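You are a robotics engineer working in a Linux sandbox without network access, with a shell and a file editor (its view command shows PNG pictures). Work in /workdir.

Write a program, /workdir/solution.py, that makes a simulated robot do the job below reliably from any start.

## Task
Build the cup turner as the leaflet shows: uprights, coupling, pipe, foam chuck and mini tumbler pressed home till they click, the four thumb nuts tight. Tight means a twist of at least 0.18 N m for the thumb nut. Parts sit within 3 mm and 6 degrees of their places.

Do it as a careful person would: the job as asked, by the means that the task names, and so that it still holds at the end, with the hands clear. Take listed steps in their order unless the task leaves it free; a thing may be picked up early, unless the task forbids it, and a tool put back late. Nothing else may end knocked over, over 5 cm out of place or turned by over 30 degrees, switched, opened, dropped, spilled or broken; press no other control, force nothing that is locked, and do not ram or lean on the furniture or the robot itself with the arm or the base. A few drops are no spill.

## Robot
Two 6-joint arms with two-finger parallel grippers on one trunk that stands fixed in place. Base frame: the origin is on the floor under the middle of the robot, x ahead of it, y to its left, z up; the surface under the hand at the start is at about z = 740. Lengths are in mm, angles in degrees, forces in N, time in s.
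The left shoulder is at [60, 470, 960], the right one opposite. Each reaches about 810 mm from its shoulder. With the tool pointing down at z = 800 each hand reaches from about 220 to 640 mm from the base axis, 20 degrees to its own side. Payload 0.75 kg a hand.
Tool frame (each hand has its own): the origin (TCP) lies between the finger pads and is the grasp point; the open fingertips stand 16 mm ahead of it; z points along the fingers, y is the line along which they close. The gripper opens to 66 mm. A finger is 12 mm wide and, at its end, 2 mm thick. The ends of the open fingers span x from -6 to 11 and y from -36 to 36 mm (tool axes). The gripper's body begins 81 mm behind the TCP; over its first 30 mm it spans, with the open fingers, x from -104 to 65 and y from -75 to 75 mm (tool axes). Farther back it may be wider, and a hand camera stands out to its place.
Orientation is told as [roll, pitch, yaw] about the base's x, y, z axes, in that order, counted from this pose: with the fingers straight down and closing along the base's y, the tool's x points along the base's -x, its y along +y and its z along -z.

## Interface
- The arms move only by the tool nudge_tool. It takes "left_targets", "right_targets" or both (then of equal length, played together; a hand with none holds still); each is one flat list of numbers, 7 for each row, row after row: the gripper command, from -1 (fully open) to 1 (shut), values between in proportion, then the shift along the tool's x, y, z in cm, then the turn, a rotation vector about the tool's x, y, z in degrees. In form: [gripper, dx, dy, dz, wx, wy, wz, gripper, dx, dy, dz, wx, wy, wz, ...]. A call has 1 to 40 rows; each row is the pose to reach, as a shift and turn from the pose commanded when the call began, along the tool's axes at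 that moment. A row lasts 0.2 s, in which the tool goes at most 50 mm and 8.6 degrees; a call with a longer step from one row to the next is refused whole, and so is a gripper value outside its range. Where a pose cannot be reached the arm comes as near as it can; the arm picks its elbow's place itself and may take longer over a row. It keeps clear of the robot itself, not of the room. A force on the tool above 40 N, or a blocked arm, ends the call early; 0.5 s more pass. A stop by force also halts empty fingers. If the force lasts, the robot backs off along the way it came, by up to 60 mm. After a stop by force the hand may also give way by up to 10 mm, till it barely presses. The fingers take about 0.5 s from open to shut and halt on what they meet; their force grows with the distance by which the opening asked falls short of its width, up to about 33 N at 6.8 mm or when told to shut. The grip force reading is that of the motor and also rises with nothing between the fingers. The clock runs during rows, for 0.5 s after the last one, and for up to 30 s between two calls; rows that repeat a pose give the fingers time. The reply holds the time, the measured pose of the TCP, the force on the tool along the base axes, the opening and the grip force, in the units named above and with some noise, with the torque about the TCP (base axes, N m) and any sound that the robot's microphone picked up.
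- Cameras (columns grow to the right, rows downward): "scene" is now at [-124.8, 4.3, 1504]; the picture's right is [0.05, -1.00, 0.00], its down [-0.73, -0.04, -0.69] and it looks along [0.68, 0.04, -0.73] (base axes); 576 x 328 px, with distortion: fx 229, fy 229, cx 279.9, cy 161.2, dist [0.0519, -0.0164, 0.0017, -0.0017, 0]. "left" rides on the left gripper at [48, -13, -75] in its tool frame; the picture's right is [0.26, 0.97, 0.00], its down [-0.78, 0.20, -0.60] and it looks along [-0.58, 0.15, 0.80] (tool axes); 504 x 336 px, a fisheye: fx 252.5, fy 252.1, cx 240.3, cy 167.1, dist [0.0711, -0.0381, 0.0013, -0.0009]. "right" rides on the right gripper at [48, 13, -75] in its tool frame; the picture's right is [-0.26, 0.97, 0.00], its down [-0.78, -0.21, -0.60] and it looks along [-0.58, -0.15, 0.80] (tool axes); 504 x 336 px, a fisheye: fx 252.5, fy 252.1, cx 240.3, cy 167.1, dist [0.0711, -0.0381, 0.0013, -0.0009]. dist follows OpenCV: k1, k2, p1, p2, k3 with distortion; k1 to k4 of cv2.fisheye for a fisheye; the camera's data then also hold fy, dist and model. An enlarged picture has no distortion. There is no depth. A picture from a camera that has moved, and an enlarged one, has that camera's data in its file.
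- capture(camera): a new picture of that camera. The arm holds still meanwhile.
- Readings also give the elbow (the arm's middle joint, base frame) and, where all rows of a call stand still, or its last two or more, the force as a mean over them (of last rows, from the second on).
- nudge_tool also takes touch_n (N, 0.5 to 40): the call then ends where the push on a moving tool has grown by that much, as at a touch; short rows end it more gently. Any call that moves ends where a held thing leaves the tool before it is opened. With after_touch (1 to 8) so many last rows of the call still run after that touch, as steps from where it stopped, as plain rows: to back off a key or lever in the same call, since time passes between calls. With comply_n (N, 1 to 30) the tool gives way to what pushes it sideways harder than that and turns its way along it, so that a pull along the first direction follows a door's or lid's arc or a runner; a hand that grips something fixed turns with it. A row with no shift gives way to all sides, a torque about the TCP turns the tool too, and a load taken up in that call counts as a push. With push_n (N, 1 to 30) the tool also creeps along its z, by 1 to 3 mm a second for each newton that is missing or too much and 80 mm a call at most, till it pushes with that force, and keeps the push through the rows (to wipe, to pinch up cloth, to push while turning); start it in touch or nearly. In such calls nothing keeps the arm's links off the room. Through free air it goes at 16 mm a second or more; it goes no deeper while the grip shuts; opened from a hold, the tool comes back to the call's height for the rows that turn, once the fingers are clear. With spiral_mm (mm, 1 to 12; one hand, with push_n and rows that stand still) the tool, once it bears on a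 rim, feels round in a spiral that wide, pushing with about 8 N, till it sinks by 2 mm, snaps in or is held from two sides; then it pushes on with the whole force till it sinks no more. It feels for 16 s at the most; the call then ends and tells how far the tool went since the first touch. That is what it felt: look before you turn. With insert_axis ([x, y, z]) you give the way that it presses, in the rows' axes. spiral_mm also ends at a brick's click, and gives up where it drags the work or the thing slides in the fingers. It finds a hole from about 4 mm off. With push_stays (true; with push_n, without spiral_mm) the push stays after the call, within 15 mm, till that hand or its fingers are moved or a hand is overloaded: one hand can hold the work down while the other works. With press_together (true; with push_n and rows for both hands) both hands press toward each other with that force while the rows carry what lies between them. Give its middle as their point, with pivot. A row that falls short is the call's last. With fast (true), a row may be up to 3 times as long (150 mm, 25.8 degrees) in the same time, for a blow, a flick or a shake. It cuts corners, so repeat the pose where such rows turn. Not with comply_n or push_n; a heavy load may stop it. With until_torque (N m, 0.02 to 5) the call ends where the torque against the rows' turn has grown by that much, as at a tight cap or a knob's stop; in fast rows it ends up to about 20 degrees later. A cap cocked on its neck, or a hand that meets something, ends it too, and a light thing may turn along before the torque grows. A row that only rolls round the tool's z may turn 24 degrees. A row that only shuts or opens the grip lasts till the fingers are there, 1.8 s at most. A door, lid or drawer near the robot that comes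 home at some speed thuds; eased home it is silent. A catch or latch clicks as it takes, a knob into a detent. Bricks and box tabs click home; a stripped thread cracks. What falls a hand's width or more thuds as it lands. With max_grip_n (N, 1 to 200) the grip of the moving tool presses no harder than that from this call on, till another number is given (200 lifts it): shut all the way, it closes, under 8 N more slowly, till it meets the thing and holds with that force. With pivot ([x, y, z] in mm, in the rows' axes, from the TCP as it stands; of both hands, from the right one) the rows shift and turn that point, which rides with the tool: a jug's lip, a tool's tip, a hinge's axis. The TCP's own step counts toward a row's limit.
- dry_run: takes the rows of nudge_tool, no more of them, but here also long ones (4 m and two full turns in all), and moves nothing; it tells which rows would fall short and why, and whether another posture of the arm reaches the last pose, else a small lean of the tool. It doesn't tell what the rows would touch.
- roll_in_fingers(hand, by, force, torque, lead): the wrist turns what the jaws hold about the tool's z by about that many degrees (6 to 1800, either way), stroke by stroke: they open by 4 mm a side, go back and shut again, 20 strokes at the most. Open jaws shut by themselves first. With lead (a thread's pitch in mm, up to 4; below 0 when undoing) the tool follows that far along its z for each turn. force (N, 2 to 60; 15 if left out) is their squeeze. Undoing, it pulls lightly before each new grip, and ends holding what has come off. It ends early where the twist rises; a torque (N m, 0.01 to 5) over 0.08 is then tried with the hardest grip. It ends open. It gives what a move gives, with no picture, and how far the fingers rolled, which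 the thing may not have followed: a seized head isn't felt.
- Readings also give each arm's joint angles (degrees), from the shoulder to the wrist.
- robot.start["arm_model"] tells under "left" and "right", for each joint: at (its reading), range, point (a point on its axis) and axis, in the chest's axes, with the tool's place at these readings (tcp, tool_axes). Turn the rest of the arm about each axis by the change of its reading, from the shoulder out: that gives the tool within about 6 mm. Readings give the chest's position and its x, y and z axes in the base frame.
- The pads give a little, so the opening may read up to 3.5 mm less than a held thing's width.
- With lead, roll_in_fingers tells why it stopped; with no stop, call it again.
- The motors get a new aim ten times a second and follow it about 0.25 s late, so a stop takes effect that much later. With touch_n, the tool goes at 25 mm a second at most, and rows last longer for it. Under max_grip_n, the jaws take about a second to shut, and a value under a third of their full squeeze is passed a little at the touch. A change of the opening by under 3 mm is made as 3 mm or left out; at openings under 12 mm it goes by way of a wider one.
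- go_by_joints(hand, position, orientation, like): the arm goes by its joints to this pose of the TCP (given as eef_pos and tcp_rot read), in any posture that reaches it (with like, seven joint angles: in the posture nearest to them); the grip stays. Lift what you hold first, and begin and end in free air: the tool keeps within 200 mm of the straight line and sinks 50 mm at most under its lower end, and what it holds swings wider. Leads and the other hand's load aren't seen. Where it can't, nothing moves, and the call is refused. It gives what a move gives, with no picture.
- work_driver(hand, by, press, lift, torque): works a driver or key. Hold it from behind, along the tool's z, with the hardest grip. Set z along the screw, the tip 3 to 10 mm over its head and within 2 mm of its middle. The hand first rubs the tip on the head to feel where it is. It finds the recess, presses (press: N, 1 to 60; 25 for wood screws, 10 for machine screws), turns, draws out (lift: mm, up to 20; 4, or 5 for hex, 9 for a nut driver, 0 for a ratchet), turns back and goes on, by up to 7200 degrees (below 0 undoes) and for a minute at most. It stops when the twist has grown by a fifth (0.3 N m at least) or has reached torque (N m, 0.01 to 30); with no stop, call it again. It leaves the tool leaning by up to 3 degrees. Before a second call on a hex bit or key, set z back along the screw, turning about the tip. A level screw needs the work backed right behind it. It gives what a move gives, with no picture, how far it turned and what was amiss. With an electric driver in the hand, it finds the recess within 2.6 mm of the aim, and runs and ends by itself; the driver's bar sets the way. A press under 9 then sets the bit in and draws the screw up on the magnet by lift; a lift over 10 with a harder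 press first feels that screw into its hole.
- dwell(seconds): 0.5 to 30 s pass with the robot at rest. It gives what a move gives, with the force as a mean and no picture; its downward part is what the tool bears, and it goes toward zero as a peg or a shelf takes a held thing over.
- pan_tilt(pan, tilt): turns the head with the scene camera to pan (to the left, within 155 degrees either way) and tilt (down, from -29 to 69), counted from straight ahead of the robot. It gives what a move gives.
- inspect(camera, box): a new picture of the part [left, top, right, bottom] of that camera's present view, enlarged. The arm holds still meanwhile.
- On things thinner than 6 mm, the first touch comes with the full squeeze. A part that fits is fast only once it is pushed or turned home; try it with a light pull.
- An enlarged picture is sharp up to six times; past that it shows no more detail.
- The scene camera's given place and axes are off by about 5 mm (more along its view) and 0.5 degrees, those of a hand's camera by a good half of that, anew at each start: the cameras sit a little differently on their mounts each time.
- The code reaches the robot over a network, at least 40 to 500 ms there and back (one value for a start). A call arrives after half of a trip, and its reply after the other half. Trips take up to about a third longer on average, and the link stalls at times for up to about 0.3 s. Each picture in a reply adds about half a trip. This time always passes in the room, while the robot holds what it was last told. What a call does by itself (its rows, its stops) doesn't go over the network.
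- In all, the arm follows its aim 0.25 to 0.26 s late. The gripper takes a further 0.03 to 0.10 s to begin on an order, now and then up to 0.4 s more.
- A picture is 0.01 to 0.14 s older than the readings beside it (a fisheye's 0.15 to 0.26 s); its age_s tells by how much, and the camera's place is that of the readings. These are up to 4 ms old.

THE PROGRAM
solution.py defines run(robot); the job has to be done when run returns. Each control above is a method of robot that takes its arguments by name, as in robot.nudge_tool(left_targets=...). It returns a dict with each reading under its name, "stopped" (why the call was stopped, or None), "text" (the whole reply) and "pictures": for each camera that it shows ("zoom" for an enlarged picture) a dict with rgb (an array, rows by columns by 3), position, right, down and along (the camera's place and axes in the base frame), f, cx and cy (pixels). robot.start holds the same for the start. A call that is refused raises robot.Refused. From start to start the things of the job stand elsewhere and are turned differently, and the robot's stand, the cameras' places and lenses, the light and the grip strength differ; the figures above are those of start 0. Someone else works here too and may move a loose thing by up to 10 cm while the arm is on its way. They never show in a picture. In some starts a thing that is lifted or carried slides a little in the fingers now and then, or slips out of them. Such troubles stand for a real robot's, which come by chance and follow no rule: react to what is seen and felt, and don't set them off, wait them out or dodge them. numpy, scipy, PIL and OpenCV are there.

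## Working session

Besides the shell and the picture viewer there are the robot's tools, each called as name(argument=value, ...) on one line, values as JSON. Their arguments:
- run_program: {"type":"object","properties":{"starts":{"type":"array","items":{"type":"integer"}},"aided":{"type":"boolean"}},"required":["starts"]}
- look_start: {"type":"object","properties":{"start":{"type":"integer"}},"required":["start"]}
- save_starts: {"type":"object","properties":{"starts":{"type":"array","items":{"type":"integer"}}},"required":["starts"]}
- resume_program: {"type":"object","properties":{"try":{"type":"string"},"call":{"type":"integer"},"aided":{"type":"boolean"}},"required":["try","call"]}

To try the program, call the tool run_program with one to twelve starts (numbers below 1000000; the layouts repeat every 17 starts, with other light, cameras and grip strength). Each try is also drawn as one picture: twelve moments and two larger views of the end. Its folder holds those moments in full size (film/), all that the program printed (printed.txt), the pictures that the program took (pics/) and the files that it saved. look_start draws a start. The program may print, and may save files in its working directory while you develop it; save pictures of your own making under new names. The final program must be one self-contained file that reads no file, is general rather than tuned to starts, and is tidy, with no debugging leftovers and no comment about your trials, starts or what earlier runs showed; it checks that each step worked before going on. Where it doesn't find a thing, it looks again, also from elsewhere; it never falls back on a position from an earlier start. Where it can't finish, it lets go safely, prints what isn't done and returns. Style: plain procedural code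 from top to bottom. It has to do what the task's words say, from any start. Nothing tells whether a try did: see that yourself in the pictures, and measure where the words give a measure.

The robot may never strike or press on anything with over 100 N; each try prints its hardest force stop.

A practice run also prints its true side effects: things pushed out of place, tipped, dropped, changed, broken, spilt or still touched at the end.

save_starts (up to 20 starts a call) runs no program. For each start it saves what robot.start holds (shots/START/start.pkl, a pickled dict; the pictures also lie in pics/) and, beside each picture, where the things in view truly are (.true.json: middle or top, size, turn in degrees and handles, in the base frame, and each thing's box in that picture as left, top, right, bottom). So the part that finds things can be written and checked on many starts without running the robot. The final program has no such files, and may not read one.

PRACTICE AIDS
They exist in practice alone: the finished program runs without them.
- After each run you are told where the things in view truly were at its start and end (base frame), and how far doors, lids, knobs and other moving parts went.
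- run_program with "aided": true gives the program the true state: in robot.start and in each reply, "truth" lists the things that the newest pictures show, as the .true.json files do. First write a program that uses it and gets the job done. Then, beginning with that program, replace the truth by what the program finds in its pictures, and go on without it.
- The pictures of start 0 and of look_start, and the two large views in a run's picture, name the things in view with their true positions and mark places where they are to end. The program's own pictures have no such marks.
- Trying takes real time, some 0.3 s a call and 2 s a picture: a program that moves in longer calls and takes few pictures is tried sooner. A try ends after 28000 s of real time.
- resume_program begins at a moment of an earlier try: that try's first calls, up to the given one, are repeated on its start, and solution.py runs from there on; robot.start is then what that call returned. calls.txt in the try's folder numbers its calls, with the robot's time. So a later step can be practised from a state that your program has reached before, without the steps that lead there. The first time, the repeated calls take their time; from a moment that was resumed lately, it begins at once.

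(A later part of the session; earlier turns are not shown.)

```bash
cd /workdir; cat src/j_handle.py src/k_base.py src/l_fit.py src/m_run.py
```

```text
# ---------------------------------------------------------------- handling things

class Lost(Setback):
    """A thing is not where it was thought to be."""

    def __init__(self, message, thing):
        super().__init__(message)
        self.thing = thing


def level(T):
    return shift(*T[:2, 3], world["table"]) @ turn(Z, heading(T))


def fit_base(view, doubt=2.0):
    """The pose of the base, with all that is on it, as a view shows it."""
    base = the("base")
    for spread in (doubt, 4 * doubt):
        fit = fit_near([aimed_at(view, base, *mounted())], model_of(base), level(base["pose"]), doubt_of((spread, spread, 1.5), (0.4, 0.4, spread / 2.5)))
        if fit["score"] > 0.42:
            return fit["pose"]
    raise Lost("the base is not where it was", base)


def look_at(hand, thing):
    """Tells from the hand's camera how a loose thing lies."""
    model, middle = MODELS[thing["kind"]], middle_of(thing)
    if thing["kind"] == "base":
        put(thing, fit_base(snap(hand, around(apply(tool_pose(hand), (STANDOFF + 25) * Z), 100)), 3))
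        return
    view = snap(hand, outline_of(model, thing["pose"], 12))
    fit = fit_near([aimed_at(view, thing)], model, thing["pose"], thing["doubt"] + doubt_of((2.5, 2.5, 1.5), 1))
    if "stopover" not in thing and (fit["score"] < 0.45 or not thing["sure"]):
        fit = max(fit, search(view, thing, middle, 15, unexplained(view, thing)), key=merit)
    if fit["score"] < 0.33:
        raise Lost(f"the {thing['kind']} is not where it was", thing)
    thing.update(pose=fit["pose"], doubt=fit["doubt"], sure=True)


def fit_held(hand, views):
    """Tells how the held thing sits in the fingers. It is taken to have slid only if that explains the views much better."""
    thing, tool = arms[hand]["held"], tool_pose(hand)
    pinch = np.cross(middle_of(thing) - apply(tool, [FINGER_X, 0, FINGER_TIP - 4]), tool[:3, 1])
    swing = np.r_[-np.radians(pinch), tool[:3, 1]]
    best = dict(score=0.2)
    for slip, gain in ((1, 0), (4, 0.1)):
        if best["score"] < 0.6:
            doubt = doubt_of((1.2 * slip, 0.3, 1.2 * slip), (0.8, 0.3, 0.8), tool) + np.outer(swing, swing) * (2 * slip) ** 2
            fit = fit_near([aimed_at(view, thing) for view in views], MODELS[thing["kind"]], thing["pose"], doubt)
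            best = fit if fit["score"] > best["score"] + gain else best
    if "pose" in best:
        thing.update({"pose": best["pose"], "in hand": inverse(tool) @ best["pose"]})


def check_hold(hand):
    thing = arms[hand]["held"]
    if arms[hand]["opening"] < min(thing["grip"]["width"] / 2, thing["grip"]["width"] - 4):
        arms[hand]["held"] = None
        raise Lost(f"the {thing['kind']} slipped out", thing)


def let_go(hand):
    """Opens the fingers a little and draws them back."""
    width, arms[hand]["held"] = arms[hand]["opening"], None
    set_opening(hand, min(width + 11, 66))
    glide(hand, tool_pose(hand) @ shift(0, 0, -STANDOFF), 80)


def take(hand, thing, grip, tool):
    """Looks at a thing from just before a grip and takes it. Where it lies other than thought, it is only looked at."""
    G = inverse(thing["pose"]) @ tool
    arms[hand]["grip"] = 1 - open_width(grip) / 33
    travel(hand, tool @ shift(0, 0, -STANDOFF))
    look_at(hand, thing)
    tools = thing["pose"] @ symmetries(thing["kind"]) @ G
    steps = np.array([step_between(tool, T, np.zeros(3)) for T in tools])
    best = np.argmin(norm(steps))
    if norm(steps[best, :3]) > 12 or norm(steps[best, 3:]) > 14:
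        return
    tool = tools[best]
    settle(hand, tool @ shift(0, 0, -18), TIP, tool[:3, 2], 1.5, 3)
    glide(hand, tool, 50)
    settle(hand, tool, TIP, tool[:3, 2], 1.0, 1.0)
    miss = to_vector(inverse(tool_pose(hand)) @ tool)
    set_opening(hand, 0)
    if not -8 < arms[hand]["opening"] - grip["width"] < 4 or arms[hand]["opening"] < grip["width"] / 2:
        set_opening(hand, open_width(grip))
        glide(hand, tool @ shift(0, 0, -STANDOFF))
        thing["sure"] = False
        raise Setback(f"the fingers missed the {thing['kind']}")
    thing.update({"grip": grip, "in hand": from_vector(miss * [1, 0, 1, 0, 1, 0]) @ inverse(tool) @ thing["pose"]})
    arms[hand]["held"] = thing
    if thing.pop("stopover", None):
        let_go(other(hand))
    elif thing["kind"] != "base":
        glide(hand, shift(25 * Z) @ tool_pose(hand), 50)
        check_hold(hand)


def set_down(hand, place, tool):
    """Brings the held thing to a stopover: holds it out for the other hand, or stands it on the ground."""
    thing = arms[hand]["held"]
    goal = tool @ thing["in hand"]
    travel(hand, shift(place["way out"]) @ tool)
    check_hold(hand)
    fit_held(hand, [snap(hand, outline_of(MODELS[thing["kind"]], thing["pose"], 6))])
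    if "divide" in place:
        thing.update(stopover=dict(place, pose=thing["pose"]), doubt=doubt_of(2, 1))
        return
    tool = goal @ inverse(thing["in hand"])
    settle(hand, shift(4 * Z) @ tool, apply(thing["in hand"], MODELS[thing["kind"]]["middle"]), Z, 1.5, 1.2)
    glide(hand, shift(-Z) @ tool, 20, False)
    let_go(hand)
    thing.update(doubt=doubt_of((1.5, 1.5, 0.5), 3))


def bring(thing, seat):
    """Gets a thing into a hand with a grip that fits its seat; gives the hand and its pose at the seat."""
    for _ in range(14):
        hand, grip, place, tool = plan(thing, seat)
        if "stopover" not in thing:
            make_room(hand)
        if place is seat:
            return hand, tool
        if arms[hand]["held"] is thing:
            set_down(hand, place, tool)
        else:
            take(hand, thing, grip, tool)
    raise Setback(f"the {thing['kind']} could not be brought to its place")


def make_room(hand):
    if not arms[other(hand)]["held"]:
        park(other(hand))


# ---------------------------------------------------------------- sliding the base to where both hands reach it

BASE_RIM = np.array([(x, y, 5.0) for x in np.linspace(-160, 160, 23) for y in np.linspace(-65, 65, 9) if abs(x) == 160 or abs(y) == 65])


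def on_table(x, y, angle):
    x, y, angle = np.broadcast_arrays(x, y, angle)
    return pose(spin(Z, angle), np.stack([x, y, np.full(x.shape, world["table"])], -1))


def crowding(places):
    """How much the base would be in the way of other things at each of some places; parts matter less than the rest."""
    things = standing_things(the("base"), *mounted())
    fixed = [thing for thing in things if thing["kind"] in ("leaflet", *TRAYS)]
    rim = apply(places, BASE_RIM)
    return sum(weight * (12 - gaps(rim, 0, some, 12, False).min(-1)) for weight, some in ((4, fixed), (1, things)))


def station():
    """The best place for the base: across the robot, its motor end on the left."""
    x, y = np.array(list(itertools.product(world["front"] + np.arange(66, 200, 8), np.arange(-200, 300, 6)))).T
    places = on_table(x, y, -90)

    def beyond(hand, point, reach):
        return np.maximum(norm((apply(places, point) - SHOULDERS[hand])[:, :2]) - reach, 0)

    stud = (PIPE_X, STUD_Y, 0)
    costs = (3 * np.minimum(beyond("left", stud, 520), beyond("right", stud, 520)) + beyond("left", (PEG_X, PEG_Y, 0), 500)
             + beyond("right", (PAN_X, 0, 0), 500) + 3 * crowding(places))
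    return places[costs.argmin()]


def base_route(goal):
    """Places that lead the base to its goal: it slides, turns where there is room, and slides again."""
    start = the("base")["pose"]
    angle = wrapped(heading(goal) - heading(start))
    ends = np.array([[*start[:2, 3], heading(start)], [*goal[:2, 3], heading(start)]])
    routes = []
    for by in (angle, angle - 360 * np.sign(angle)):
        last = ends[1] + [0, 0, by]
        routes.append([ends[0], last])
        for x, y in itertools.product(goal[0, 3] + np.arange(0, 151, 50), goal[1, 3] + np.arange(-90, 91, 30)):
            routes.append([ends[0], [x, y, ends[0, 2]], [x, y, last[2]], last])
    paths = [np.vstack([np.linspace(a, b, int(norm(np.subtract(b, a) * [1, 1, 2]) / 12) + 2) for a, b in itertools.pairwise(route)]) for route in routes]
    costs = [len(path) + crowding(on_table(*path.T)).sum() for path in paths]
    return on_table(*paths[np.argmin(costs)].T)


def base_grips():
    """Grips on the walls of the base's mortises and on the uprights that stand in it."""
    return GRIPS["base"] + [dict(grip, tool=part["on base"] @ grip["tool"]) for part in mounted() if "upright" in part["kind"]
                            for grip in GRIPS[part["kind"]] if grip["firm"]]


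def reachable_count(hand, tools):
    """How many of the tool poses, from the first on, an arm can pass through in one go."""
    q = joints_for(hand, tools)
    fine = (joint_room(q) > 2) & np.r_[True, np.abs(np.diff(q, axis=0)).max(1) < 25]
    fine &= arm_gaps(hand, q, 40, standing_things(the("base"), *mounted()), None, 6).min(1) > 3
    return np.argmin(np.r_[fine, False])


def move_base():
    base = the("base")
    for _ in range(8):
        goal = station()
        miss = step_between(base["pose"], goal, np.zeros(3))
        if norm(miss[:2]) < 12 and abs(miss[5]) < 6:
            return
        route, grips, options = base_route(goal), base_grips(), []
        tools = np.array([grip["tool"] for grip in grips])
        for hand in HANDS:
            costs = tool_costs(hand, base["pose"] @ tools, np.array([open_width(grip) for grip in grips]), np.zeros(3), standing_things(base))
            options += [(cost + grip["cost"] - 30 * reachable_count(hand, route @ grip["tool"]) / len(route), hand, grip)
                        for cost, grip in zip(costs, grips) if np.isfinite(cost)]
        if not options:
            raise Setback("no hand reaches the base")
        _, hand, grip = min(options, key=lambda option: option[0])
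        make_room(hand)
        take(hand, base, grip, base["pose"] @ grip["tool"])
        if arms[hand]["held"]:
            tools = shift(1.0 * Z) @ route @ inverse(base["in hand"])
            follow(hand, np.vstack([joints(hand), joints_for(hand, tools[1:reachable_count(hand, tools)])]), 110, False)
            relax(hand)
            let_go(hand)
            look_at(hand, base)
    raise Setback("the base could not be brought within reach")


# ---------------------------------------------------------------- fitting parts

AXIS_Z = BASE_TOP + AXIS_HEIGHT
HOLDING_DOWN = 20.0


def seat_pose(seat):
    return the("base")["pose"] @ seat["place"]


def seat_way(seat):
    return the("base")["pose"][:3, :3] @ seat["way"]


def seated(thing, seat):
    """Of the poses in which a thing sits in its seat, the one nearest to its own."""
    options = seat_pose(seat) @ symmetries(thing["kind"])
    best = options[norm(to_vector(options @ inverse(thing["pose"]))[:, 3:]).argmin()]
    if SYMMETRY.get(thing["kind"], 1) > 2:
        return pose(aligning(thing["pose"][:3, 2], best[:3, 2])[:3, :3] @ thing["pose"][:3, :3], best[:3, 3])
    return best


def look_at_seat(hand, seat):
    """Tells how the held thing stands to its seat. For long things the scene camera helps."""
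    thing = arms[hand]["held"]
    model = MODELS[thing["kind"]]
    points = np.r_[outline_of(model, thing["pose"], 5), around(seat_pose(seat)[:3, 3] - seat["depth"] * seat_way(seat), 50)]
    views = [snap(hand, points)]
    put(the("base"), fit_base(views[0]))
    if model["radius"] > 50:
        view = snap("scene", np.r_[points, outline_of(MODELS["base"], the("base")["pose"], 0)])
        views.append(dict(view, camera=the("base")["pose"] @ inverse(fit_base(view)) @ view["camera"]))
    fit_held(hand, views)


def line_up(hand, seat):
    """Brings the held thing to the mouth of its seat; gives the tool's pose at the seat and the tool's point that leads."""
    thing = arms[hand]["held"]
    for _ in range(4):
        check_hold(hand)
        look_at_seat(hand, seat)
        way, goal = seat_way(seat), seated(thing, seat) @ inverse(thing["in hand"])
        mouth, lead = shift(-(seat["depth"] + 2.5) * way) @ goal, apply(inverse(goal), seat_pose(seat)[:3, 3])
        miss = step_between(tool_pose(hand), mouth, lead)
        if norm(np.cross(miss[:3], way)) < 1.5 * seat["play"] and abs(miss[:3] @ way) < 3 and norm(miss[3:]) < 2:
            break
        if norm(miss[:2]) > 5 or norm(miss[3:]) > 5:
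            glide(hand, shift(8 * Z) @ mouth, 60)
        settle(hand, mouth, lead, way, seat["play"], 1.8)
    return goal, lead


def circle(hand, centre, way, radius):
    """Feels round a pose, across a way."""
    across = aligning(Z, way)[:3, :3]
    offsets = np.c_[arc((0, 0), radius, 0, 396, 12), np.zeros(12)] @ across.T
    send({hand: aims_for(hand, joints_for(hand, shift(np.r_[offsets, [[0, 0, 0]]]) @ centre))[0]})


def work_in(hand, seat, goal, lead):
    """Goes along the seat's way in short steps, and feels round where that is held up. Gives the distance left."""
    way, stalls = seat_way(seat), 0
    left = step_between(tool_pose(hand), goal, lead)[:3] @ way
    while left > seat["short"]:
        stride = 5 if left > seat["depth"] - 5 else 10
        glide(hand, shift(-max(left - stride, seat["short"] - 3) * way) @ goal, 30, False)
        before, left = left, step_between(tool_pose(hand), goal, lead)[:3] @ way
        if before - left < 1 and left > seat["short"]:
            stalls += 1
            if stalls > 3 or (seat["click"] and left < seat["depth"] / 2):
                break
            circle(hand, shift((3.5 - left) * way) @ goal, way, 1 + stalls)
    return left


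def press_home(hand, seat, lead, helper):
    """Pushes harder and harder till the part clicks. A helping hand pushes back."""
    way = seat_way(seat)
    for force in (8, 13, 18, 22, 26, 30, 33, 33):
        if world["clicks"]:
            break
        aims = {hand: [push_aim(hand, lead, force * way)] * 2}
        if helper:
            aims[helper] = [push_aim(helper, TIP, -0.7 * force * way - HOLDING_DOWN * Z)] * 2
        send(aims)


def hold_down(hand, beside):
    """Presses shut fingers on the base or the motor clamp, clear of the other arm in some postures."""
    spots = apply(the("base")["pose"], [(MOTOR_X, 0, AXIS_Z + 36)] + [(x, y, BASE_TOP) for x in (-151, 152) for y in (-52, 52)])
    tools = (shift(spots)[:, None] @ leaning_tools((0, 15, 30)) @ shift(-TIP)).reshape(-1, 4, 4)
    q = joints_for(hand, shift(6 * Z) @ tools)
    tools, q = tools[joint_room(q) > 4], q[joint_room(q) > 4]
    room = np.min([(arm_gaps(hand, q, 0, standing_things(), None, 25, posture) / np.r_[LEEWAY, [15] * 7]).min(1, initial=2) for posture in beside], 0)
    if not len(tools) or room.max() < 0.9:
        raise Setback("no hand is free to hold the base")
    tool = tools[np.argmin(angle_between(tools[:, :3, 2], -Z) / 30 + np.abs(q - joints(hand)).max(1) / 200 + 3 / np.maximum(room, 1e-3))]
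    arms[hand]["grip"] = 0.95
    travel(hand, shift(20 * Z) @ tool)
    glide(hand, shift(-2 * Z) @ tool, 30, False)
    for force in (8, HOLDING_DOWN):
        send({hand: [push_aim(hand, TIP, -force * Z)] * 2})


def ease_off():
    send({hand: [resting_aim(hand, joints(hand))] * 2 for hand in HANDS})


def check_seat(hand, thing, seat):
    """Looks whether a thing that was let go sits in its seat."""
    model, place = MODELS[thing["kind"]], seated(thing, seat)
    view = snap(hand, outline_of(model, place, 40))
    thing["pose"] = place
    put(the("base"), fit_base(view))
    place = seated(thing, seat)
    fit = fit_near([aimed_at(view, thing)], model, place, doubt_of(2, (2, 2, 20 if thing["kind"] == "thumb nut" else 2)))
    thing.update(pose=fit["pose"], doubt=doubt_of(2, 2))
    miss = step_between(seated(thing, seat), fit["pose"], model["middle"])
    return fit["score"] > 0.3 and norm(miss[:3]) < 2.6 and norm(miss[3:]) < 5


def fit_part(thing, seat):
    way_out = -(seat["depth"] + 2.5 - seat["short"]) * seat_way(seat) + 14 * Z
    hand, tool = bring(thing, {"pose": shift(-seat["short"] * seat_way(seat)) @ seat_pose(seat), "way out": way_out, "hands": HANDS})
    travel(hand, shift(way_out) @ tool)
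    helper = other(hand) if seat["way"] is not DOWNWARD else None
    if helper:
        hold_down(helper, joints_for(hand, np.array([tool, shift(way_out) @ tool])))
    goal, lead = line_up(hand, seat)
    world["clicks"] = 0
    left = work_in(hand, seat, goal, lead)
    if left > seat["depth"] - 3:
        glide(hand, shift(way_out) @ goal, 40)
        raise Setback(f"the {thing['kind']} did not go in")
    if seat["click"]:
        press_home(hand, seat, lead, helper)
    ease_off()
    let_go(hand)
    sits = check_seat(hand, thing, seat)
    if helper:
        glide(helper, shift(30 * Z) @ tool_pose(helper))
    if not (world["clicks"] if seat["click"] else sits):
        raise Setback(f"the {thing['kind']} is not home")
    thing["on base"] = inverse(the("base")["pose"]) @ (seated(thing, seat) if seat["click"] else thing["pose"])
    put(the("base"), the("base")["pose"])


# ---------------------------------------------------------------- the job

DOWNWARD, ENDWISE = -Z, -X


def new_seat(kind, place, depth, way=DOWNWARD, click=False, play=0.7, short=0.8):
    """Where a part goes on the base. It goes in along a way for some depth, with some play, and is let go a little short."""
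    return dict(kind=kind, place=place, depth=depth, way=way, click=click, play=play, short=short)


def clamped(x, clamp, height, stud):
    """The seats of a clamp, its washers and its nuts."""
    return ([new_seat(clamp, shift(x, 0, AXIS_Z), stud)]
            + [new_seat("washer", shift(x, s * STUD_Y, AXIS_Z + height), stud - height, short=4) for s in SIDES]
            + [new_seat("thumb nut", shift(x, s * STUD_Y, AXIS_Z + height + 3), stud - height - 3) for s in SIDES])


SEATS = [
    *[new_seat("cord peg", shift(PEG_X, s * PEG_Y, 4), BASE_TOP - 4) for s in SIDES],
    new_seat("drip pan", shift(PAN_X, 0, BASE_TOP), 4, play=1),
    new_seat("motor upright", shift(MOTOR_X, 0, BASE_TOP), TENON, click=True),
    new_seat("pipe upright", shift(PIPE_X, 0, BASE_TOP), TENON, click=True),
    new_seat("motor", shift(MOTOR_X - 11, 0, AXIS_Z) @ LYING, 25),
    *clamped(MOTOR_X, "motor clamp", 36, 53),
    new_seat("coupling", shift(-107, 0, AXIS_Z) @ LYING, 13, ENDWISE, True),
    new_seat("pipe", shift(-87, 0, AXIS_Z) @ LYING, 12, ENDWISE, True),
    *clamped(PIPE_X, "pipe clamp", 22, 39),
    new_seat("foam chuck", shift(63, 0, AXIS_Z) @ LYING, 36, ENDWISE, True, 1),
    new_seat("tumbler", shift(31, 0, AXIS_Z) @ LYING, 76, ENDWISE, True, 1),
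]


def spare(kind):
    return next(thing for thing in world["things"] if thing["kind"] == kind and "on base" not in thing)
```

```bash
cd /workdir; cat dev.py; cat tools/fake.py; cat solution.py; cat tools/ed.py; ls /tmp/ed.py; ls runs | tail -15
```

```text
"""development helpers: logging of pictures and fits"""
import os; os.environ['OMP_NUM_THREADS']=os.environ['OPENBLAS_NUM_THREADS']='1'
import sys,time,pickle,importlib.util,shutil; sys.path[:0]=['/workdir/tools']
import numpy as np,cv2,viz
cv2.setNumThreads(1); np.set_printoptions(suppress=True,linewidth=170,precision=1)
def load():
    shutil.copy('/workdir/core.py','core_used.py')
    sp=importlib.util.spec_from_file_location('core','core_used.py'); S=importlib.util.module_from_spec(sp); sp.loader.exec_module(S); return S
LOG=open('log.txt','w',buffering=1) if '/runs/' in os.getcwd() and not os.path.exists('log.txt') else sys.stdout; T0=time.time(); st=dict(calls=0,t=0,n=0,truth={},last=None)
def log(*a): print(f"[{st['calls']} {st['t']:.0f}s]",*a,file=LOG)
class Spy:
    def __init__(s,r): s.r=r; s.start=r.start; s.Refused=r.Refused
    def __getattr__(s,n):
        def f(**k):
            t=time.time(); r=getattr(s.r,n)(**k); st['real_'+n]=st.get('real_'+n,0)+time.time()-t; st['n_'+n]=st.get('n_'+n,0)+1; st['calls']+=1; st['t']=r.get('t',st['t']) or st['t']
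            if 'truth' in r and n in('capture','inspect'): st['truth']=r['truth']
            if n not in('capture','inspect'):
                st['last']=r
                extra=[l for l in r['text'].split('\n') if l and not l.startswith(('t:','left_','right_','chest','head','left joints allow','right joints allow','stops so far'))]
                if extra or r['stopped']: log('  >>',n,r['stopped'],extra)
            return r
        return f
def show(S,view,items,label):
    st['n']+=1; os.makedirs('ov',exist_ok=True)
    cv2.imwrite(f"ov/{st['n']:03d}.jpg",viz.overlay(S,view,items,1,f"{st['n']} {label}"),[1,92])
def name(S,m): return next((k for k,v in S.MODELS.items() if v is m),'group')
def pack(S,m):
    if m is S.PALM: return 'PALM'
    if 'members' in m: return [(pack(S,c),T) for c,T in m['members']]
    return next(([k] for k,v in S.MODELS.items() if v is m),None) and name(S,m) or [f is m for f in S.FINGERS].index(True)
def unpack(S,p): return S.PALM if p=='PALM' else S.group([(unpack(S,c),T) for c,T in p]) if isinstance(p,list) else S.MODELS[p] if isinstance(p,str) else S.FINGERS[p]
def truth_of(kind):
    key={'washer':'thick washer','motor':'gear motor','coupling':'brass coupling','pipe':'turner pipe','base':'turner base','group':'turner base','tumbler':'mini tumbler'}.get(kind,kind)
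    return [(t['centre'],t.get('yaw'),t.get('tilt')) for t in st['truth'] or [] if t['name']==key]
def watch(S,keep=True):
    fn,se=S.fit_near,S.search
    def dump(view,**k):
        if keep: pickle.dump(dict(pic=dict(rgb=view['raw'],f=view['f'],cx=view['centre'][0],cy=view['centre'][1]),camera=view['camera'],name=view['name'],tools={h:(S.tool_pose(h),S.arms[h]['opening']) for h in S.HANDS},**k),open(f"ov/{st['n']:03d}.pkl",'wb'))
    pr=S.prepare; S.prepare=lambda p,c:dict(pr(p,c),raw=p['rgb'])
    def fit_near(views,m,T,d):
        t0=time.process_time(); f=fn(views,m,T,d); e=S.step_between(T,f['pose'],m['middle']); nm=name(S,m)
        if nm=='group': nm='base+' if m['members'][0][0] is S.MODELS['base'] else 'fingers'
        tr=truth_of(nm); mid=S.apply(f['pose'],m['middle'])
        extra=('TRUE',min(tr,key=lambda t:S.norm(mid-t[0])),mid) if tr and 'members' not in m else ()
        for view in views:
            l=f"{nm} {view['name']} sc {f['score']:.2f} su {f['surprise']:.0f}"
            show(S,view,[(m,f['pose'])],l+f"\n{e}"); dump(view,model=pack(S,m),T=T,doubt=d,fit=f,covers=[(pack(S,c),P,fr) for c,P,fr in view['covers']])
        log(f"  #{st['n']}",nm,'+'.join(v['name'] for v in views),f"sc {f['score']:.2f} su {f['surprise']:.0f}",e,*extra,'%.1fs'%(time.process_time()-t0)); return f
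    def search(view,th,spot,reach,tint):
        t=time.process_time(); f=se(view,th,spot,reach,tint); m=S.model_of(th); l=f"search {th['kind']} {view['name']} sc {f['score']:.2f} su {f['surprise']:.0f}"
        show(S,view,[(m,f['pose'])] if 'pose' in f else [],l); log(f"  #{st['n']}",l,*( (S.apply(f['pose'],m['middle']),'up',f['pose'][2,:3].round(2).tolist()) if 'pose' in f else ()),'%.1fs'%(time.process_time()-t))
        dump(view,kind=th['kind'],index=[t is th for t in S.world['things']].index(True),spot=spot,reach=reach,fit=f,world={k:v for k,v in S.world.items() if k not in('robot','lenses')},arms=S.arms); return f
    S.fit_near,S.search=fit_near,search
def replay(S,fn):
    d=pickle.load(open(fn,'rb')); d['view']=dict(S.prepare(d['pic'],d['camera']),name=d['name'])
    if 'model' in d: d['model']=unpack(S,d['model']); d['view']['covers']=[(unpack(S,c),P,fr) for c,P,fr in d['covers']]
    return d
def save(S,tag):
    w={k:v for k,v in S.world.items() if k!='robot'}; pickle.dump((w,S.arms,st['calls']),open(f'state_{tag}.pkl','wb')); log('SAVED',tag,'real %.0f cpu %.0f'%(time.time()-T0,time.process_time()),{k:round(v) for k,v in st.items() if k[:5]=='real_' or k[:2]=='n_'})
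def restore(S,robot,fn):
    w,a,st['calls']=pickle.load(open(fn,'rb')); S.world.update(w,robot=robot,clicks=0); S.arms.update(a)
def use(S,g): g.update({k:v for k,v in vars(S).items() if not k.startswith('__')})
def note(S,h,tag,*a):
    A=S.arms[h]; r=st['last']; log(tag,'tcp',S.tool_pose(h)[:3,3],'F',A['force'],'M',np.round(r[h+'_wrist_torque'],2).tolist(),'w',A['opening'],'g',A['squeeze'],*a)
def trace(S):
    pl,se,tr=S.plan,S.settle,S.travel
    def plan(th,seat):
        t=time.process_time(); r=pl(th,seat); h,g,p,T=r
        log('PLAN',th['kind'],h,'w',g['width'],'firm' if g['firm'] else '','seat' if p is seat else 'air' if 'divide' in p else 'stop' if 'cost' in p else 'here','tcp',T[:3,3],'z',T[:3,2].round(2).tolist(),'x',T[:3,0].round(2).tolist(),'%.1fs'%(time.process_time()-t)); return r
    def settle(h,T,p,*a):
        n=st['calls']; se(h,T,p,*a); log('  settle',st['calls']-n,S.step_between(T,S.tool_pose(h),p))
    S.plan,S.settle=plan,settle
    def wrap(n,after):
        f=getattr(S,n)
        def g(*a,**k):
            r=f(*a,**k); after(r,*a); return r
        setattr(S,n,g)
    wrap('set_opening',lambda r,h,w:w==0 and note(S,h,'  shut'))
    wrap('work_in',lambda r,h,*a:note(S,h,'  work_in left %.1f'%r))
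    wrap('circle',lambda r,h,*a:note(S,h,'  circle'))
    wrap('press_home',lambda r,h,seat,lead,hp:[note(S,x,'  pressed',S.step_between(S.seat_pose(seat),S.arms[h]['held']['pose'],np.zeros(3))[:3]) for x in (h,hp) if x])
    wrap('hold_down',lambda r,h,*a:note(S,h,'  hold_down'))
    wrap('check_seat',lambda r,h,th,seat:log('  check_seat',r,S.to_vector(S.inverse(S.seated(th,seat))@th['pose'])))
    wrap('station',lambda r:log('station',r[:3,3],'base',S.the('base')['pose'][:3,3],round(S.heading(S.the('base')['pose']))))
"""kinematic dry run of the whole job on all layouts: fake.py layouts..."""
import sys; sys.path.insert(0,'/workdir')
import dev, core as S, numpy as np, time, traceback
from scipy.spatial.transform import Rotation
OFF={0:(-12,10),1:(0,0),2:(-11,2),3:(0,-50),4:(46,-86),5:(100,50),6:(0,-44),7:(100,-100),8:(50,0),9:(0,-50),10:(0,0),11:(100,50),12:(50,-50),13:(150,50),14:(50,-150),15:(0,0),16:(50,-90)}
BASE={0:(481,73,-114),1:(459,58,15),2:(455,74,14),3:(449,-3,-13),4:(539,2,104),5:(532,120,-91),6:(462,27,-154),7:(527,-2,63),8:(483,56,-151),9:(481,89,-15),10:(468,58,163),11:(578,138,147),12:(502,38,-119),13:(591,186,148),14:(562,-108,-90),15:(449,60,146),16:(451,-10,-110)}
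class R:
    class Refused(Exception): pass
    def __init__(s):
        s.cmd={h:S.pose(S.DOWN,[220,.85*S.SHOULDERS[h][1],1100]) for h in S.HANDS}; s.w=dict.fromkeys(S.HANDS,66.); s.t=0; s.width=dict.fromkeys(S.HANDS,0); s.n=0; s.pics=0
    def reply(s):
        r=dict(text='',stopped=None,t=s.t)
        for h in S.HANDS:
            q=S.joints_for(h,s.cmd[h]); T=S.arm_poses(h,q+S.friction_band(h,q)[0])[0]
            r.update({h+'_eef_pos':T[:3,3],h+'_tcp_rot':Rotation.from_matrix(T[:3,:3]@S.DOWN).as_euler('xyz',degrees=True),h+'_gripper_width':s.w[h],h+'_grip_force':30,h+'_force':[0,0,0],h+'_wrist_torque':np.zeros(3)})
        return r
    def nudge_tool(s,**k):
        for h in S.HANDS:
            if h+'_targets' in k:
                a=np.reshape(k[h+'_targets'],(-1,7)); n=len(a); s.cmd[h]=s.cmd[h]@S.from_vector(np.r_[a[-1,1:4]*10,a[-1,4:]]); s.w[h]=33*(1-a[-1,0])
                if a[-1,0]==1: s.w[h]=s.width[h]
        s.t+=.2*n+1; s.n+=1; return s.reply()
def setup(L,disorder=True):
    dx,dy=OFF[L]; r=R(); S.world.clear(); S.world.update(robot=r,table=740.,front=250.+dx,wall=409+dy+340.,things=[],clicks=0)
    for h in S.HANDS: S.arms[h]=dict(offsets=np.zeros(6),friction=np.zeros(6)+.03,grip=-1.,held=None,mount=S.pose(np.array([[.26*(1 if h=='left' else -1),.97,0],[-.78,.2*(1 if h=='left' else -1),-.6],[-.58,.15*(1 if h=='left' else -1),.8]]).T,[48,-13 if h=='left' else 13,-75]))
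    S.take_readings(r.reply())
    for h in S.HANDS: S.forget_aim(h)
    S.new_thing('base',S.on_table(*BASE[L])); S.new_thing('leaflet',S.on_table(665+dx,170+dy,0))
    for k,y in (('left tray',409),('right tray',-258)):
        T=S.on_table(443+dx,y+dy,-90); S.new_thing(k,T)
        for kind,p in S.TRAYS[k]: S.new_thing(kind,T@p)
    def lay(th,x,y,up,a):
        m=S.MODELS[th['kind']]; th['pose']=None; th['pose']=S.let_down(th['kind'],S.shift(x,y,800)@S.turn(S.Z,a)@S.aligning(np.array(up,float),S.Z)@S.shift(-m['middle']),-S.Z)
    nuts=[t for t in S.world['things'] if t['kind']=='thumb nut']
    if disorder:
        if L in (0,3,9,10,12,16): lay(nuts[0],306+dx,-135+dy,(0,.81,.59),40*L)
        if L in (13,15): lay(nuts[1],300+dx,-215+dy,(0,0,-1),40*L)
        if L in (7,8): lay(S.the('motor upright'),*{7:(641,524,(1,0,0),-130),8:(578,612,(1,0,0),88)}[L])
        if L in (10,14): lay(S.the('motor upright'),*{10:(594,492,(0,0,1),55),14:(644,353,(0,0,1),11)}[L])
        if L==14: lay(S.the('pipe clamp'),318,304,(1,0,0),0)
    return r
def stub():
    def snap(c,p): S.world['robot'].t+=1; S.world['robot'].pics+=1; return dict(camera=np.eye(4),name=c)
    S.snap=snap; S.aimed_at=lambda v,*a:v
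    S.fit_near=lambda v,m,T,d:dict(pose=T,score=.8,doubt=S.doubt_of(.3,.3),surprise=0)
    tk=S.take
    def take(h,th,g,T): S.world['robot'].width[h]=g['width']; tk(h,th,g,T)
    S.take=take
    S.press_home=lambda *a:S.world.update(clicks=1)
    S.push_aim=lambda h,p,f:S.resting_aim(h,S.joints(h))
    S.friction_band=lambda h,q:(0*q,0*q)
    if hasattr(S,'screw_on'): S.screw_on=lambda h,seat,goal,lead:S.glide(h,goal)
    pl=S.plan
    def plan(th,seat):
        r=pl(th,seat); h,g,p,T=r; legs.append(h[0].upper()+('>' if S.arms[h]['held'] is th else '<')+('seat' if p is seat else 'air' if 'divide' in p else 'stop' if 'cost' in p else '')+'%.0f'%S.angle_between(T[:3,2],-S.Z)); return r
    S.plan=plan
legs=[]
if __name__=='__main__':
    stub()
    for L in map(int,sys.argv[1:]):
        r=setup(L); t0=time.process_time(); out=[]
        try:
            S.move_base(); out.append('base %s %.0fs'%(S.the('base')['pose'][:2,3].round(),r.t))
            for seat in S.SEATS:
                legs.clear(); S.fit_part(S.spare(seat['kind']),seat); out.append(seat['kind']+' '+' '.join(legs))
        except S.Setback as e: out.append(f'FAILED {legs} {e} '+' '.join(f.name for f in traceback.extract_tb(e.__traceback__)))
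        print(L,'t %.0f calls %d pics %d cpu %.0f'%(r.t,r.n,r.pics,time.process_time()-t0),' | '.join(out),flush=True)
import sys; sys.path.insert(0,'/workdir')
import dev,pickle,traceback; from dev import log,np
def run(robot):
    S=dev.load(); dev.watch(S); dev.trace(S); robot=dev.Spy(robot); dev.restore(S,robot,'/workdir/runs/020_start0/state_nut.pkl'); dev.use(S,globals())
    try:
        seat=SEATS[9]; hand='left'; A=arms[hand]; thing=A['held']
        goal=seated(thing,seat)@inverse(thing['in hand']); lead=apply(inverse(goal),seat_pose(seat)[:3,3])
        def where(tag): dev.note(S,hand,tag,step_between(goal,tool_pose(hand),lead)[:3],'j5 %.1f'%A['read'][5],'dq',(A['read']-A['aim']).round(1))
        def see(d):
            v=snap('scene',outline_of(model_of(the('base')),the('base')['pose'],0)); put(the('base'),fit_base(v))
            v=snap('scene',around(seat_pose(seat)[:3,3],60)); f=S.fit_near([aimed_at(v,thing)],MODELS['thumb nut'],shift(d*Z)@seat_pose(seat),doubt_of((.5,.5,3),(1,1,20))); log('   nut height',(inverse(seat_pose(seat))@f['pose'])[:3,3],'base',heading(the('base')['pose']).round(1))
        for d in (12,8,5,2):
            glide(hand,shift(d*Z)@goal,25,False); where(f'd{d}')
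        see(5)
        relax(hand); A['held']=None
        def roll(by,grip,step=23,**k):
            n=int(np.ceil(abs(by)/step)); rows=[[grip,0,0,0,0,0,0]]+[[grip,0,0,0,0,0,by*(i+1)/n] for i in range(n)]
            r=take_readings(robot.nudge_tool(left_targets=np.ravel(rows).tolist(),**k)); A['grip']=grip
            if r['stopped']: log(r['text'][:0]); A['aim'][5]=A['read'][5]
            else: A['aim'][5]+=by
            return r
        op=1-41/33
        by=60*int((155-A['read'][5])/60)
        for k in range(10):
            r=roll(by,1,until_torque=0.1); where(f'stroke{k} {by}')
            if r['stopped']: break
            roll(-300,op); by=300; where('   back')
            if k%2==0: see(3)
        see(0)
        roll(0.01,op); where('open'); roll(-60,op); roll(0.01,1); where('shut')
        for k in range(14):
            roll(4,1,2); take_readings(robot.dwell(seconds=.5)); dev.st['last']; where(f'tighten{k}')
            if k%4==3: see(0)
        print(dev.st['last']['text'])
        roll(0.01,op); see(0)
        dev.save(S,'end')
    except Exception: log(traceback.format_exc()); dev.save(S,'fail')
def sub(fn,a,b):
    fn='/workdir/'+fn; s=open(fn).read(); assert s.count(a)==1,(fn,a,s.count(a)); open(fn,'w').write(s.replace(a,b))
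def cut(fn,a,b,new):
    """replace from marker a up to (not including) marker b (None = end)"""
    fn='/workdir/'+fn; s=open(fn).read(); i=s.index(a); j=len(s) if b is None else s.index(b,i+1); open(fn,'w').write(s[:i]+new+s[j:])
/tmp/ed.py
011_start0
011_start7
012_start0
012_start13
012_start14
012_start7
013_start0
014_start0
015_start0
016_start0
017_start0
018_start0
019_start0
020_start0
021_start0
```

```bash
cd /workdir; cat runs/021_start0/log.txt | cut -c1-220; ls runs/021_start0; tail -30 runs/020_start0/log.txt | cut -c1-220
```

```text
[354 709s] d12 tcp [367.4 222.3 913.9] F [-1.4  1.6 -1.9] M [-0.08, -0.07, -0.03] w 25.7 g 33.1 [-0.1  0.9 10.9] j5 50.5 dq [ 0.1  1.3  0.4 -0.1  0.1  0.3]
[355 711s] d8 tcp [368.1 221.5 911.5] F [ 2.6 -3.   0.7] M [0.07, 0.07, 0.02] w 25.7 g 33.7 [0.8 0.1 8.4] j5 50.2 dq [ 0.   1.1  0.4  0.1 -0.2 -0.1]
[356 713s] d5 tcp [368.1 220.6 907.1] F [ 0.6 -1.4 -1.9] M [-0.16, -0.1, -0.01] w 25.7 g 32.9 [ 0.6 -0.8  4.1] j5 50.3 dq [ 0.   1.3  0.3 -0.1 -0.2 -0. ]
[357 715s] d2 tcp [367.9 220.8 904.1] F [ 1.9 -2.5  1.1] M [0.02, 0.07, 0.04] w 25.7 g 33.2 [ 0.4 -0.6  1.1] j5 50.2 dq [-0.   1.4  0.2 -0.  -0.1 -0.1]
[358 715s]   #1 base+ scene sc 0.70 su 1 [ 0.2  1.3 -0.1  0.1  0.2  0.1] 0.3s
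[359 715s]   #2 thumb nut scene sc 0.63 su 0 [-0.   0.2  0.9 -0.2  0.1 -2.6] 0.2s
[359 715s]    nut height [-0.2 -0.1  5.9] base -89.7
[361 720s] stroke0 60 tcp [367.8 221.5 904.3] F [-1.1  0.5 -4.9] M [-0.07, -0.23, 0.0] w 25.7 g 33.1 [ 0.3 -0.7  1.3] j5 109.5 dq [ 0.   1.1  0.4  0.   0.  -0.7]
[362 724s]   >> nudge_tool None ['left hand out of reach, approached as far as the arm can: row 15 (row 15: joint 6 at its end (1 is at the shoulder); short by 1.0 mm and 14.0 degrees)']
[362 724s]    back tcp [368.1 221.3 904.6] F [ 0.  -0.1 -1.6] M [-0.06, -0.03, -0.01] w 40.9 g 0.1 [-0.3 -1.3  1.6] j5 -175.1 dq [ 0.2  1.1  0.4 -0.3  0.  14.7]
[363 724s]   #3 base+ scene sc 0.70 su 1 [ 0.8 -0.1  0.   0.1  0.2 -0.3] 0.3s
[364 724s]   #4 thumb nut scene sc 0.53 su 4 [ -0.3   0.3  -4.2  -0.4   0.8 -10.8] 0.2s
[364 724s]    nut height [-0.2 -0.4 -1.2] base -90.0
[365 730s] stroke1 300 tcp [368.9 222.3 904.2] F [ 2.6 -0.7 -0.5] M [0.26, 0.12, 0.04] w 28.1 g 32.8 [1.3 0.  1.1] j5 123.8 dq [ 0.3  1.1  0.4 -0.1 -0.  13.6]
[366 735s]    back tcp [368.9 221.6 904.5] F [ 0.6  0.8 -0.3] M [-0.01, -0.01, -0.05] w 40.9 g 0.1 [ 0.5 -1.   1.5] j5 -174.7 dq [ 0.3  1.1  0.3 -0.3 -0.  15.1]
[367 739s] stroke2 300 tcp [368.9 222.  904.3] F [2.  0.2 0. ] M [0.06, 0.03, 0.04] w 27.7 g 32.3 [ 1.3 -0.3  1.2] j5 123.6 dq [ 0.3  1.2  0.3 -0.1  0.  13.4]
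[368 743s]    back tcp [368.4 221.3 904.4] F [-1.1  0.9 -0.6] M [-0.07, 0.0, -0.04] w 40.6 g 0.0 [-0.  -1.3  1.4] j5 -175.3 dq [ 0.2  1.1  0.3 -0.3  0.  14.5]
[369 743s]   #5 base+ scene sc 0.71 su 0 [ 0.1 -0.4 -0.2  0.1  0.1 -0. ] 0.4s
[370 743s]   #6 thumb nut scene sc 0.51 su 1 [ -0.2   0.3  -0.   -0.2   0.4 -12.9] 0.2s
[370 743s]    nut height [-0.3 -0.2  3. ] base -90.0
[371 750s] stroke3 300 tcp [369.3 222.1 904.5] F [-0.7  1.3  0. ] M [0.13, -0.09, -0.01] w 27.1 g 32.9 [ 1.7 -0.2  1.4] j5 123.8 dq [ 0.4  1.1  0.4 -0.2 -0.1 13.6]
[372 754s]    back tcp [369.  221.6 904.7] F [-0.9  0.9 -0.8] M [0.05, 0.02, -0.02] w 41.2 g 0.1 [ 0.6 -0.9  1.6] j5 -174.8 dq [ 0.3  1.1  0.3 -0.2 -0.  15. ]
[373 758s] stroke4 300 tcp [369.3 222.1 904.5] F [ 1.  -1.2  0.3] M [0.39, -0.05, 0.04] w 26.4 g 32.5 [ 1.6 -0.3  1.5] j5 124.0 dq [ 0.4  1.1  0.3 -0.3  0.  13.8]
[374 762s]    back tcp [368.7 222.  904.6] F [-1.8  1.2 -0.8] M [-0.07, -0.1, -0.02] w 41.2 g 0.0 [ 0.4 -0.6  1.6] j5 -174.6 dq [ 0.3  1.1  0.3 -0.3  0.1 15.2]
[375 762s]   #7 base+ scene sc 0.71 su 0 [ 0.5 -0.1 -0.   0.1  0.2 -0.1] 0.3s
[376 762s]   #8 thumb nut scene sc 0.78 su 2 [  0.2  -0.5  -0.8   0.3   0.4 -10.1] 0.2s
[376 762s]    nut height [0.5 0.2 2.2] base -90.1
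[377 769s] stroke5 300 tcp [368.9 222.6 904.7] F [0.9 1.5 1.2] M [0.25, 0.04, 0.07] w 26.1 g 32.9 [1.3 0.3 1.6] j5 123.8 dq [ 0.3  1.   0.4 -0.1  0.  13.6]
[378 773s]    back tcp [368.4 222.2 904.8] F [-2.4  1.6 -1.6] M [-0.11, -0.1, 0.01] w 41.2 g 0.1 [ 0.1 -0.4  1.8] j5 -174.5 dq [ 0.3  1.   0.4 -0.3  0.1 15.3]
[379 777s] stroke6 300 tcp [369.4 222.9 904.9] F [ 0.5  1.2 -0.1] M [0.4, -0.05, 0.02] w 26.1 g 32.9 [1.8 0.6 1.8] j5 124.1 dq [ 0.4  1.   0.4 -0.1  0.  13.9]
[380 781s]    back tcp [368.9 221.9 904.9] F [ 1.8 -0.4  0.4] M [0.03, -0.01, 0.01] w 40.9 g 0.0 [ 0.5 -0.7  1.9] j5 -174.8 dq [ 0.3  1.1  0.3 -0.3  0.  15.1]
[381 781s]   #9 base+ scene sc 0.71 su 4 [3.3 0.6 0.3 0.1 0.2 0.6] 0.3s
[382 781s]   #10 thumb nut scene sc 0.64 su 3 [  0.1  -0.5  -2.9   0.6   0.5 -13.9] 0.2s
[382 781s]    nut height [0.4 0.1 0.1] base -89.5
[383 789s]   >> nudge_tool stopped in row 15 (left hand): the torque grew by the amount asked; the commanded pose is now the measured one ['stopped in row 15 (left hand): the torque grew by the amount asked; the commande
[383 789s] 
[383 789s] stroke7 300 tcp [368.9 222.8 905.2] F [ 1.2 -0.8  0.7] M [0.13, 0.18, -0.14] w 26.1 g 33.4 [1.3 0.5 2.1] j5 121.9 dq [ 0.4  1.   0.4 -0.2  0.1  0. ]
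[384 789s]   #11 base+ scene sc 0.69 su 0 [ 0.2 -0.1  0.4  0.1 -0.2  0.2] 0.3s
[385 789s]   #12 thumb nut scene sc 0.00 su 0 [ 0.  0.  0.  0. -0.  0.] 0.0s
[385 789s]    nut height [-0.  0.  0.] base -89.3
[386 793s] open tcp [369.2 222.8 905. ] F [ 2.3 -0.5  0.7] M [0.07, 0.07, -0.02] w 40.9 g 0.0 [1.7 0.5 2. ] j5 120.9 dq [ 0.3  1.   0.4 -0.  -0.  -1. ]
[388 796s] shut tcp [368.9 222.7 905.3] F [-1.3  1.3  0.4] M [-0.29, -0.13, -0.07] w 26.1 g 32.9 [1.4 1.1 2.2] j5 61.1 dq [ 0.4  1.   0.4 -0.1  0.1 -0.8]
[390 799s] tighten0 tcp [369.  222.7 905.1] F [-0.4  0.7  0.1] M [-0.13, -0.2, 0.1] w 26.1 g 33.4 [1.6 1.1 2. ] j5 64.3 dq [ 0.4  1.   0.3 -0.1  0.2 -1.6]
[392 802s] tighten1 tcp [369.  222.9 904.9] F [-0.1  0.3 -0.3] M [-0.17, -0.22, 0.14] w 26.1 g 33.3 [1.6 1.3 1.8] j5 68.2 dq [ 0.4  1.   0.4 -0.1  0.1 -1.7]
[394 806s] tighten2 tcp [369.1 223.  904.8] F [-1.   0.6 -0.1] M [-0.06, -0.18, 0.16] w 26.1 g 33.4 [1.7 1.3 1.7] j5 71.9 dq [ 0.4  1.1  0.3 -0.2  0.1 -1.9]
[396 809s] tighten3 tcp [369.  223.1 904.9] F [-1.2  0.4  0.3] M [0.14, -0.1, 0.18] w 26.1 g 32.8 [1.6 1.3 1.8] j5 75.9 dq [ 0.4  1.   0.4 -0.2  0.2 -2. ]
[397 809s]   #13 base+ scene sc 0.69 su 1 [-0.7  0.4 -0.2  0.1  0.1  0.4] 0.3s
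[398 809s]   #14 thumb nut scene sc 0.50 su 2 [  0.    0.    0.9   0.7  -0.2 -20.2] 0.2s
[398 809s]    nut height [-0.1  0.1  0.9] base -88.9
[400 814s] tighten4 tcp [368.9 223.1 904.9] F [ 1.1 -1.4  0.6] M [0.06, 0.19, 0.29] w 26.1 g 32.9 [1.4 1.3 1.8] j5 79.6 dq [ 0.4  1.   0.4 -0.1  0.2 -2.3]
[402 817s] tighten5 tcp [368.9 223.1 904.8] F [-0.3 -0.3  0.6] M [0.15, 0.06, 0.3] w 26.1 g 32.8 [1.5 1.2 1.7] j5 83.6 dq [ 0.4  1.   0.4 -0.2  0.2 -2.3]
[404 820s] tighten6 tcp [368.9 223.1 904.9] F [-0.9  0.2  0.3] M [0.16, -0.04, 0.31] w 26.1 g 33.0 [1.4 1.3 1.9] j5 87.4 dq [ 0.5  1.1  0.3 -0.2  0.3 -2.5]
[406 823s] tighten7 tcp [368.8 223.1 904.8] F [ 0.7 -1.3  0.5] M [0.05, 0.1, 0.39] w 26.1 g 32.6 [1.3 1.2 1.7] j5 91.2 dq [ 0.4  1.1  0.3 -0.2  0.3 -2.6]
[407 823s]   #15 base+ scene sc 0.68 su 0 [ 0.2 -0.1 -0.3  0.1  0.1  0. ] 0.3s
[408 823s]   #16 thumb nut scene sc 0.58 su 2 [ 0.2 -0.2  1.   0.4 -0.9 18.4] 0.2s
[408 823s]    nut height [0.2 0.3 1. ] base -88.9
[410 829s] tighten8 tcp [368.8 223.2 904.8] F [-0.4 -0.4 -0.3] M [0.12, -0.06, 0.37] w 26.1 g 32.8 [1.3 1.2 1.8] j5 95.4 dq [ 0.5  1.1  0.3 -0.2  0.3 -2.5]
[412 832s] tighten9 tcp [369.  223.4 904.5] F [ 0.2 -0.9  3.7] M [0.04, 0.06, 0.48] w 26.1 g 33.1 [1.5 1.4 1.5] j5 99.0 dq [ 0.5  1.1  0.4 -0.3  0.2 -2.8]
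[414 835s] tighten10 tcp [368.9 223.5 904.6] F [ 0.2 -1.   1.5] M [0.06, 0.06, 0.53] w 26.1 g 33.0 [1.4 1.4 1.5] j5 103.0 dq [ 0.6  1.   0.4 -0.4  0.1 -2.9]
[416 839s] tighten11 tcp [368.7 222.6 904.7] F [ 2.  -3.1 -0.1] M [0.19, 0.22, 0.32] w 26.1 g 33.1 [1.1 0.3 1.7] j5 107.9 dq [ 0.5  1.   0.5 -0.5 -0.  -2. ]
[417 839s]   #17 base+ scene sc 0.70 su 8 [-3.5  0.1 -0.4  0.1  0.2 -1.7] 0.3s
[418 839s]   #18 thumb nut scene sc 0.00 su 0 [ 0.  0.  0.  0.  0. -0.] 0.1s
[418 839s]    nut height [-0. -0.  0.] base -90.6
[420 844s] tighten12 tcp [368.5 222.  904.6] F [ 0.8 -1.7 -0.1] M [-0.16, 0.05, 0.45] w 26.1 g 32.9 [ 1.  -0.3  1.5] j5 111.3 dq [ 0.4  1.   0.5 -0.4 -0.1 -2.6]
[422 847s] tighten13 tcp [368.3 221.5 904.5] F [ 0.9 -3.6  0.1] M [0.3, 0.08, 0.32] w 26.1 g 33.3 [ 0.7 -0.9  1.4] j5 115.7 dq [ 0.3  1.1  0.4 -0.4 -0.1 -2.2]
[424 848s]   #19 base+ scene sc 0.19 su 1 [-0.7  1.4 -0.2  0.1 -0.  -0.2] 0.3s
[424 848s]   #20 base+ scene sc 0.68 su 7 [-13.7   3.4  -0.    0.1   0.2  -6.3] 0.3s
[425 848s]   #21 thumb nut scene sc 0.00 su 0 [ 0.  0.  0.  0. -0. -0.] 0.0s
[425 848s]    nut height [0. 0. 0.] base -96.9
[425 848s] SAVED end real 263 cpu 7 {'real_nudge_tool': 145, 'n_nudge_tool': 38, 'real_inspect': 33, 'n_inspect': 20, 'real_dwell': 35, 'n_dwell': 14}
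__pycache__
calls.txt
core_used.py
film
film.png
log.txt
ov
pics
printed.txt
solution.py
state_end.pkl
[334 663s]   shut tcp [ 345.5 -174.6  774.6] F [-0.9 -0.9 -0.1] M [0.06, -0.11, 0.03] w 25.7 g 33.3
[335 666s] PLAN thumb nut right w 27  stop tcp [279.4 -43.2 784.9] z [0.0, -0.0, -1.0] x [-1.0, -0.0, -0.0] 1.9s
[337 670s]   #2 thumb nut right sc 0.65 su 4 [ 0.9 -0.5  1.1  0.1 -0.3  0.2] 0.1s
[338 673s]   settle 1 [-0.2 -0.6 -0.8 -0.1  0.1  0. ]
[341 679s] PLAN thumb nut left w 27 firm here tcp [277.1 -42.4 781.5] z [0.0, 0.0, -1.0] x [0.5, 0.87, 0.0] 0.4s
[344 688s]   #3 thumb nut left sc 0.73 su 3 [-1.8 -3.8 -1.4 -0.5  0.5 -0.1] 0.2s
[345 691s]   settle 1 [ 1.2  0.6 -0.5  0.1  0.2  0.1]
[347 694s]   settle 1 [-0.6  0.3 -0.6  0.2 -0.1 -0.1]
[348 696s]   shut tcp [274.9 -46.6 779.7] F [ 0.9 -2.4 -0.1] M [0.09, -0.01, 0.02] w 25.7 g 33.7
[349 698s] PLAN thumb nut left w 27 firm seat tcp [368.2 221.6 901.9] z [-0.0, 0.01, -1.0] x [-0.0, 1.0, 0.01] 0.5s
[351 702s]   #4 base+ left sc 0.51 su 2 [-0.1  0.1  1.3  0.5  0.2  0. ] 0.3s
[351 702s]   #5 thumb nut left sc 0.57 su 4 [ 0.5  0.3  1.1  0.1  0.  -0.4] 0.1s
[351 702s]   #6 thumb nut left sc 0.57 su 3 [ 0.5  0.4  1.1  0.2  0.1 -0.4] 0.2s
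[352 706s]   settle 1 [-0.3 -0.  -1.   0.1 -0.1  0.2]
[353 706s]   #7 base+ left sc 0.43 su 1 [ 0.5 -1.   1.3  0.2  0.   0. ] 0.3s
[353 706s]   #8 thumb nut left sc 0.60 su 0 [ 0.1 -0.  -0.2  0.  -0.4 -0. ] 0.1s
[353 706s]   #9 thumb nut left sc 0.60 su 0 [ 0.1 -0.  -0.2  0.  -0.4 -0. ] 0.2s
[353 706s] SAVED nut real 175 cpu 9 {'real_nudge_tool': 61, 'n_nudge_tool': 21, 'real_inspect': 9, 'n_inspect': 5}
[354 709s] d13 tcp [367.3 222.2 914.9] F [-0.7  0.6 -1.6] M [-0.11, -0.09, -0.01] w 25.7 g 33.1 [-0.3  0.9 11.9] j5 51
[355 711s] d10 tcp [367.9 222.1 912.4] F [ 2.3 -1.3  0.7] M [-0.03, -0.05, 0.0] w 25.7 g 33.0 [0.4 0.8 9.3] j5 51
[356 752s]   >> roll_in_fingers None ['fingers rolled: 360.0', 'strokes: 4']
[356 752s] roll360 tcp [367.  222.3 909.9] F [-1.2  1.2 -0.9] M [-0.11, -0.11, -0.03] w 66.0 g 0.1 [-0.5  0.8  6.9] j5 49
[357 752s]   #10 thumb nut scene sc 0.72 su 4 [-0.7  1.3 -2.8 -1.8  1.9  2. ] 0.2s
[358 818s]   >> roll_in_fingers None ['fingers rolled: 1000.0', 'strokes: 7']
[358 818s] roll1800 tcp [369.2 223.5 908.7] F [-1.2  0.9 -1.3] M [-0.03, 0.03, 0.06] w 41.6 g 0.1 [1.4 1.1 5.7] j5 146
[359 818s]   #11 thumb nut scene sc 0.60 su 5 [-0.4  0.8 -3.4 -2.4  1.3 23.1] 0.3s
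[360 889s]   >> roll_in_fingers None ['fingers rolled: 900.0', 'strokes: 6']
[360 889s] roll1800 tcp [366.8 226.5 901.1] F [-0.1  0.4 -0.5] M [-0.05, -0.11, 0.0] w 61.7 g 0.0 [-1.1  4.  -1.9] j5 153
[361 889s]   #12 thumb nut scene sc 0.26 su 3 [-0.6  1.3  0.2 -0.7 -0.8 17.4] 0.3s
[361 889s] SAVED end real 381 cpu 10 {'real_nudge_tool': 68, 'n_nudge_tool': 23, 'real_inspect': 14, 'n_inspect': 8, 'real_roll_in_fingers': 193, 'n_roll_in_fingers': 3}
```

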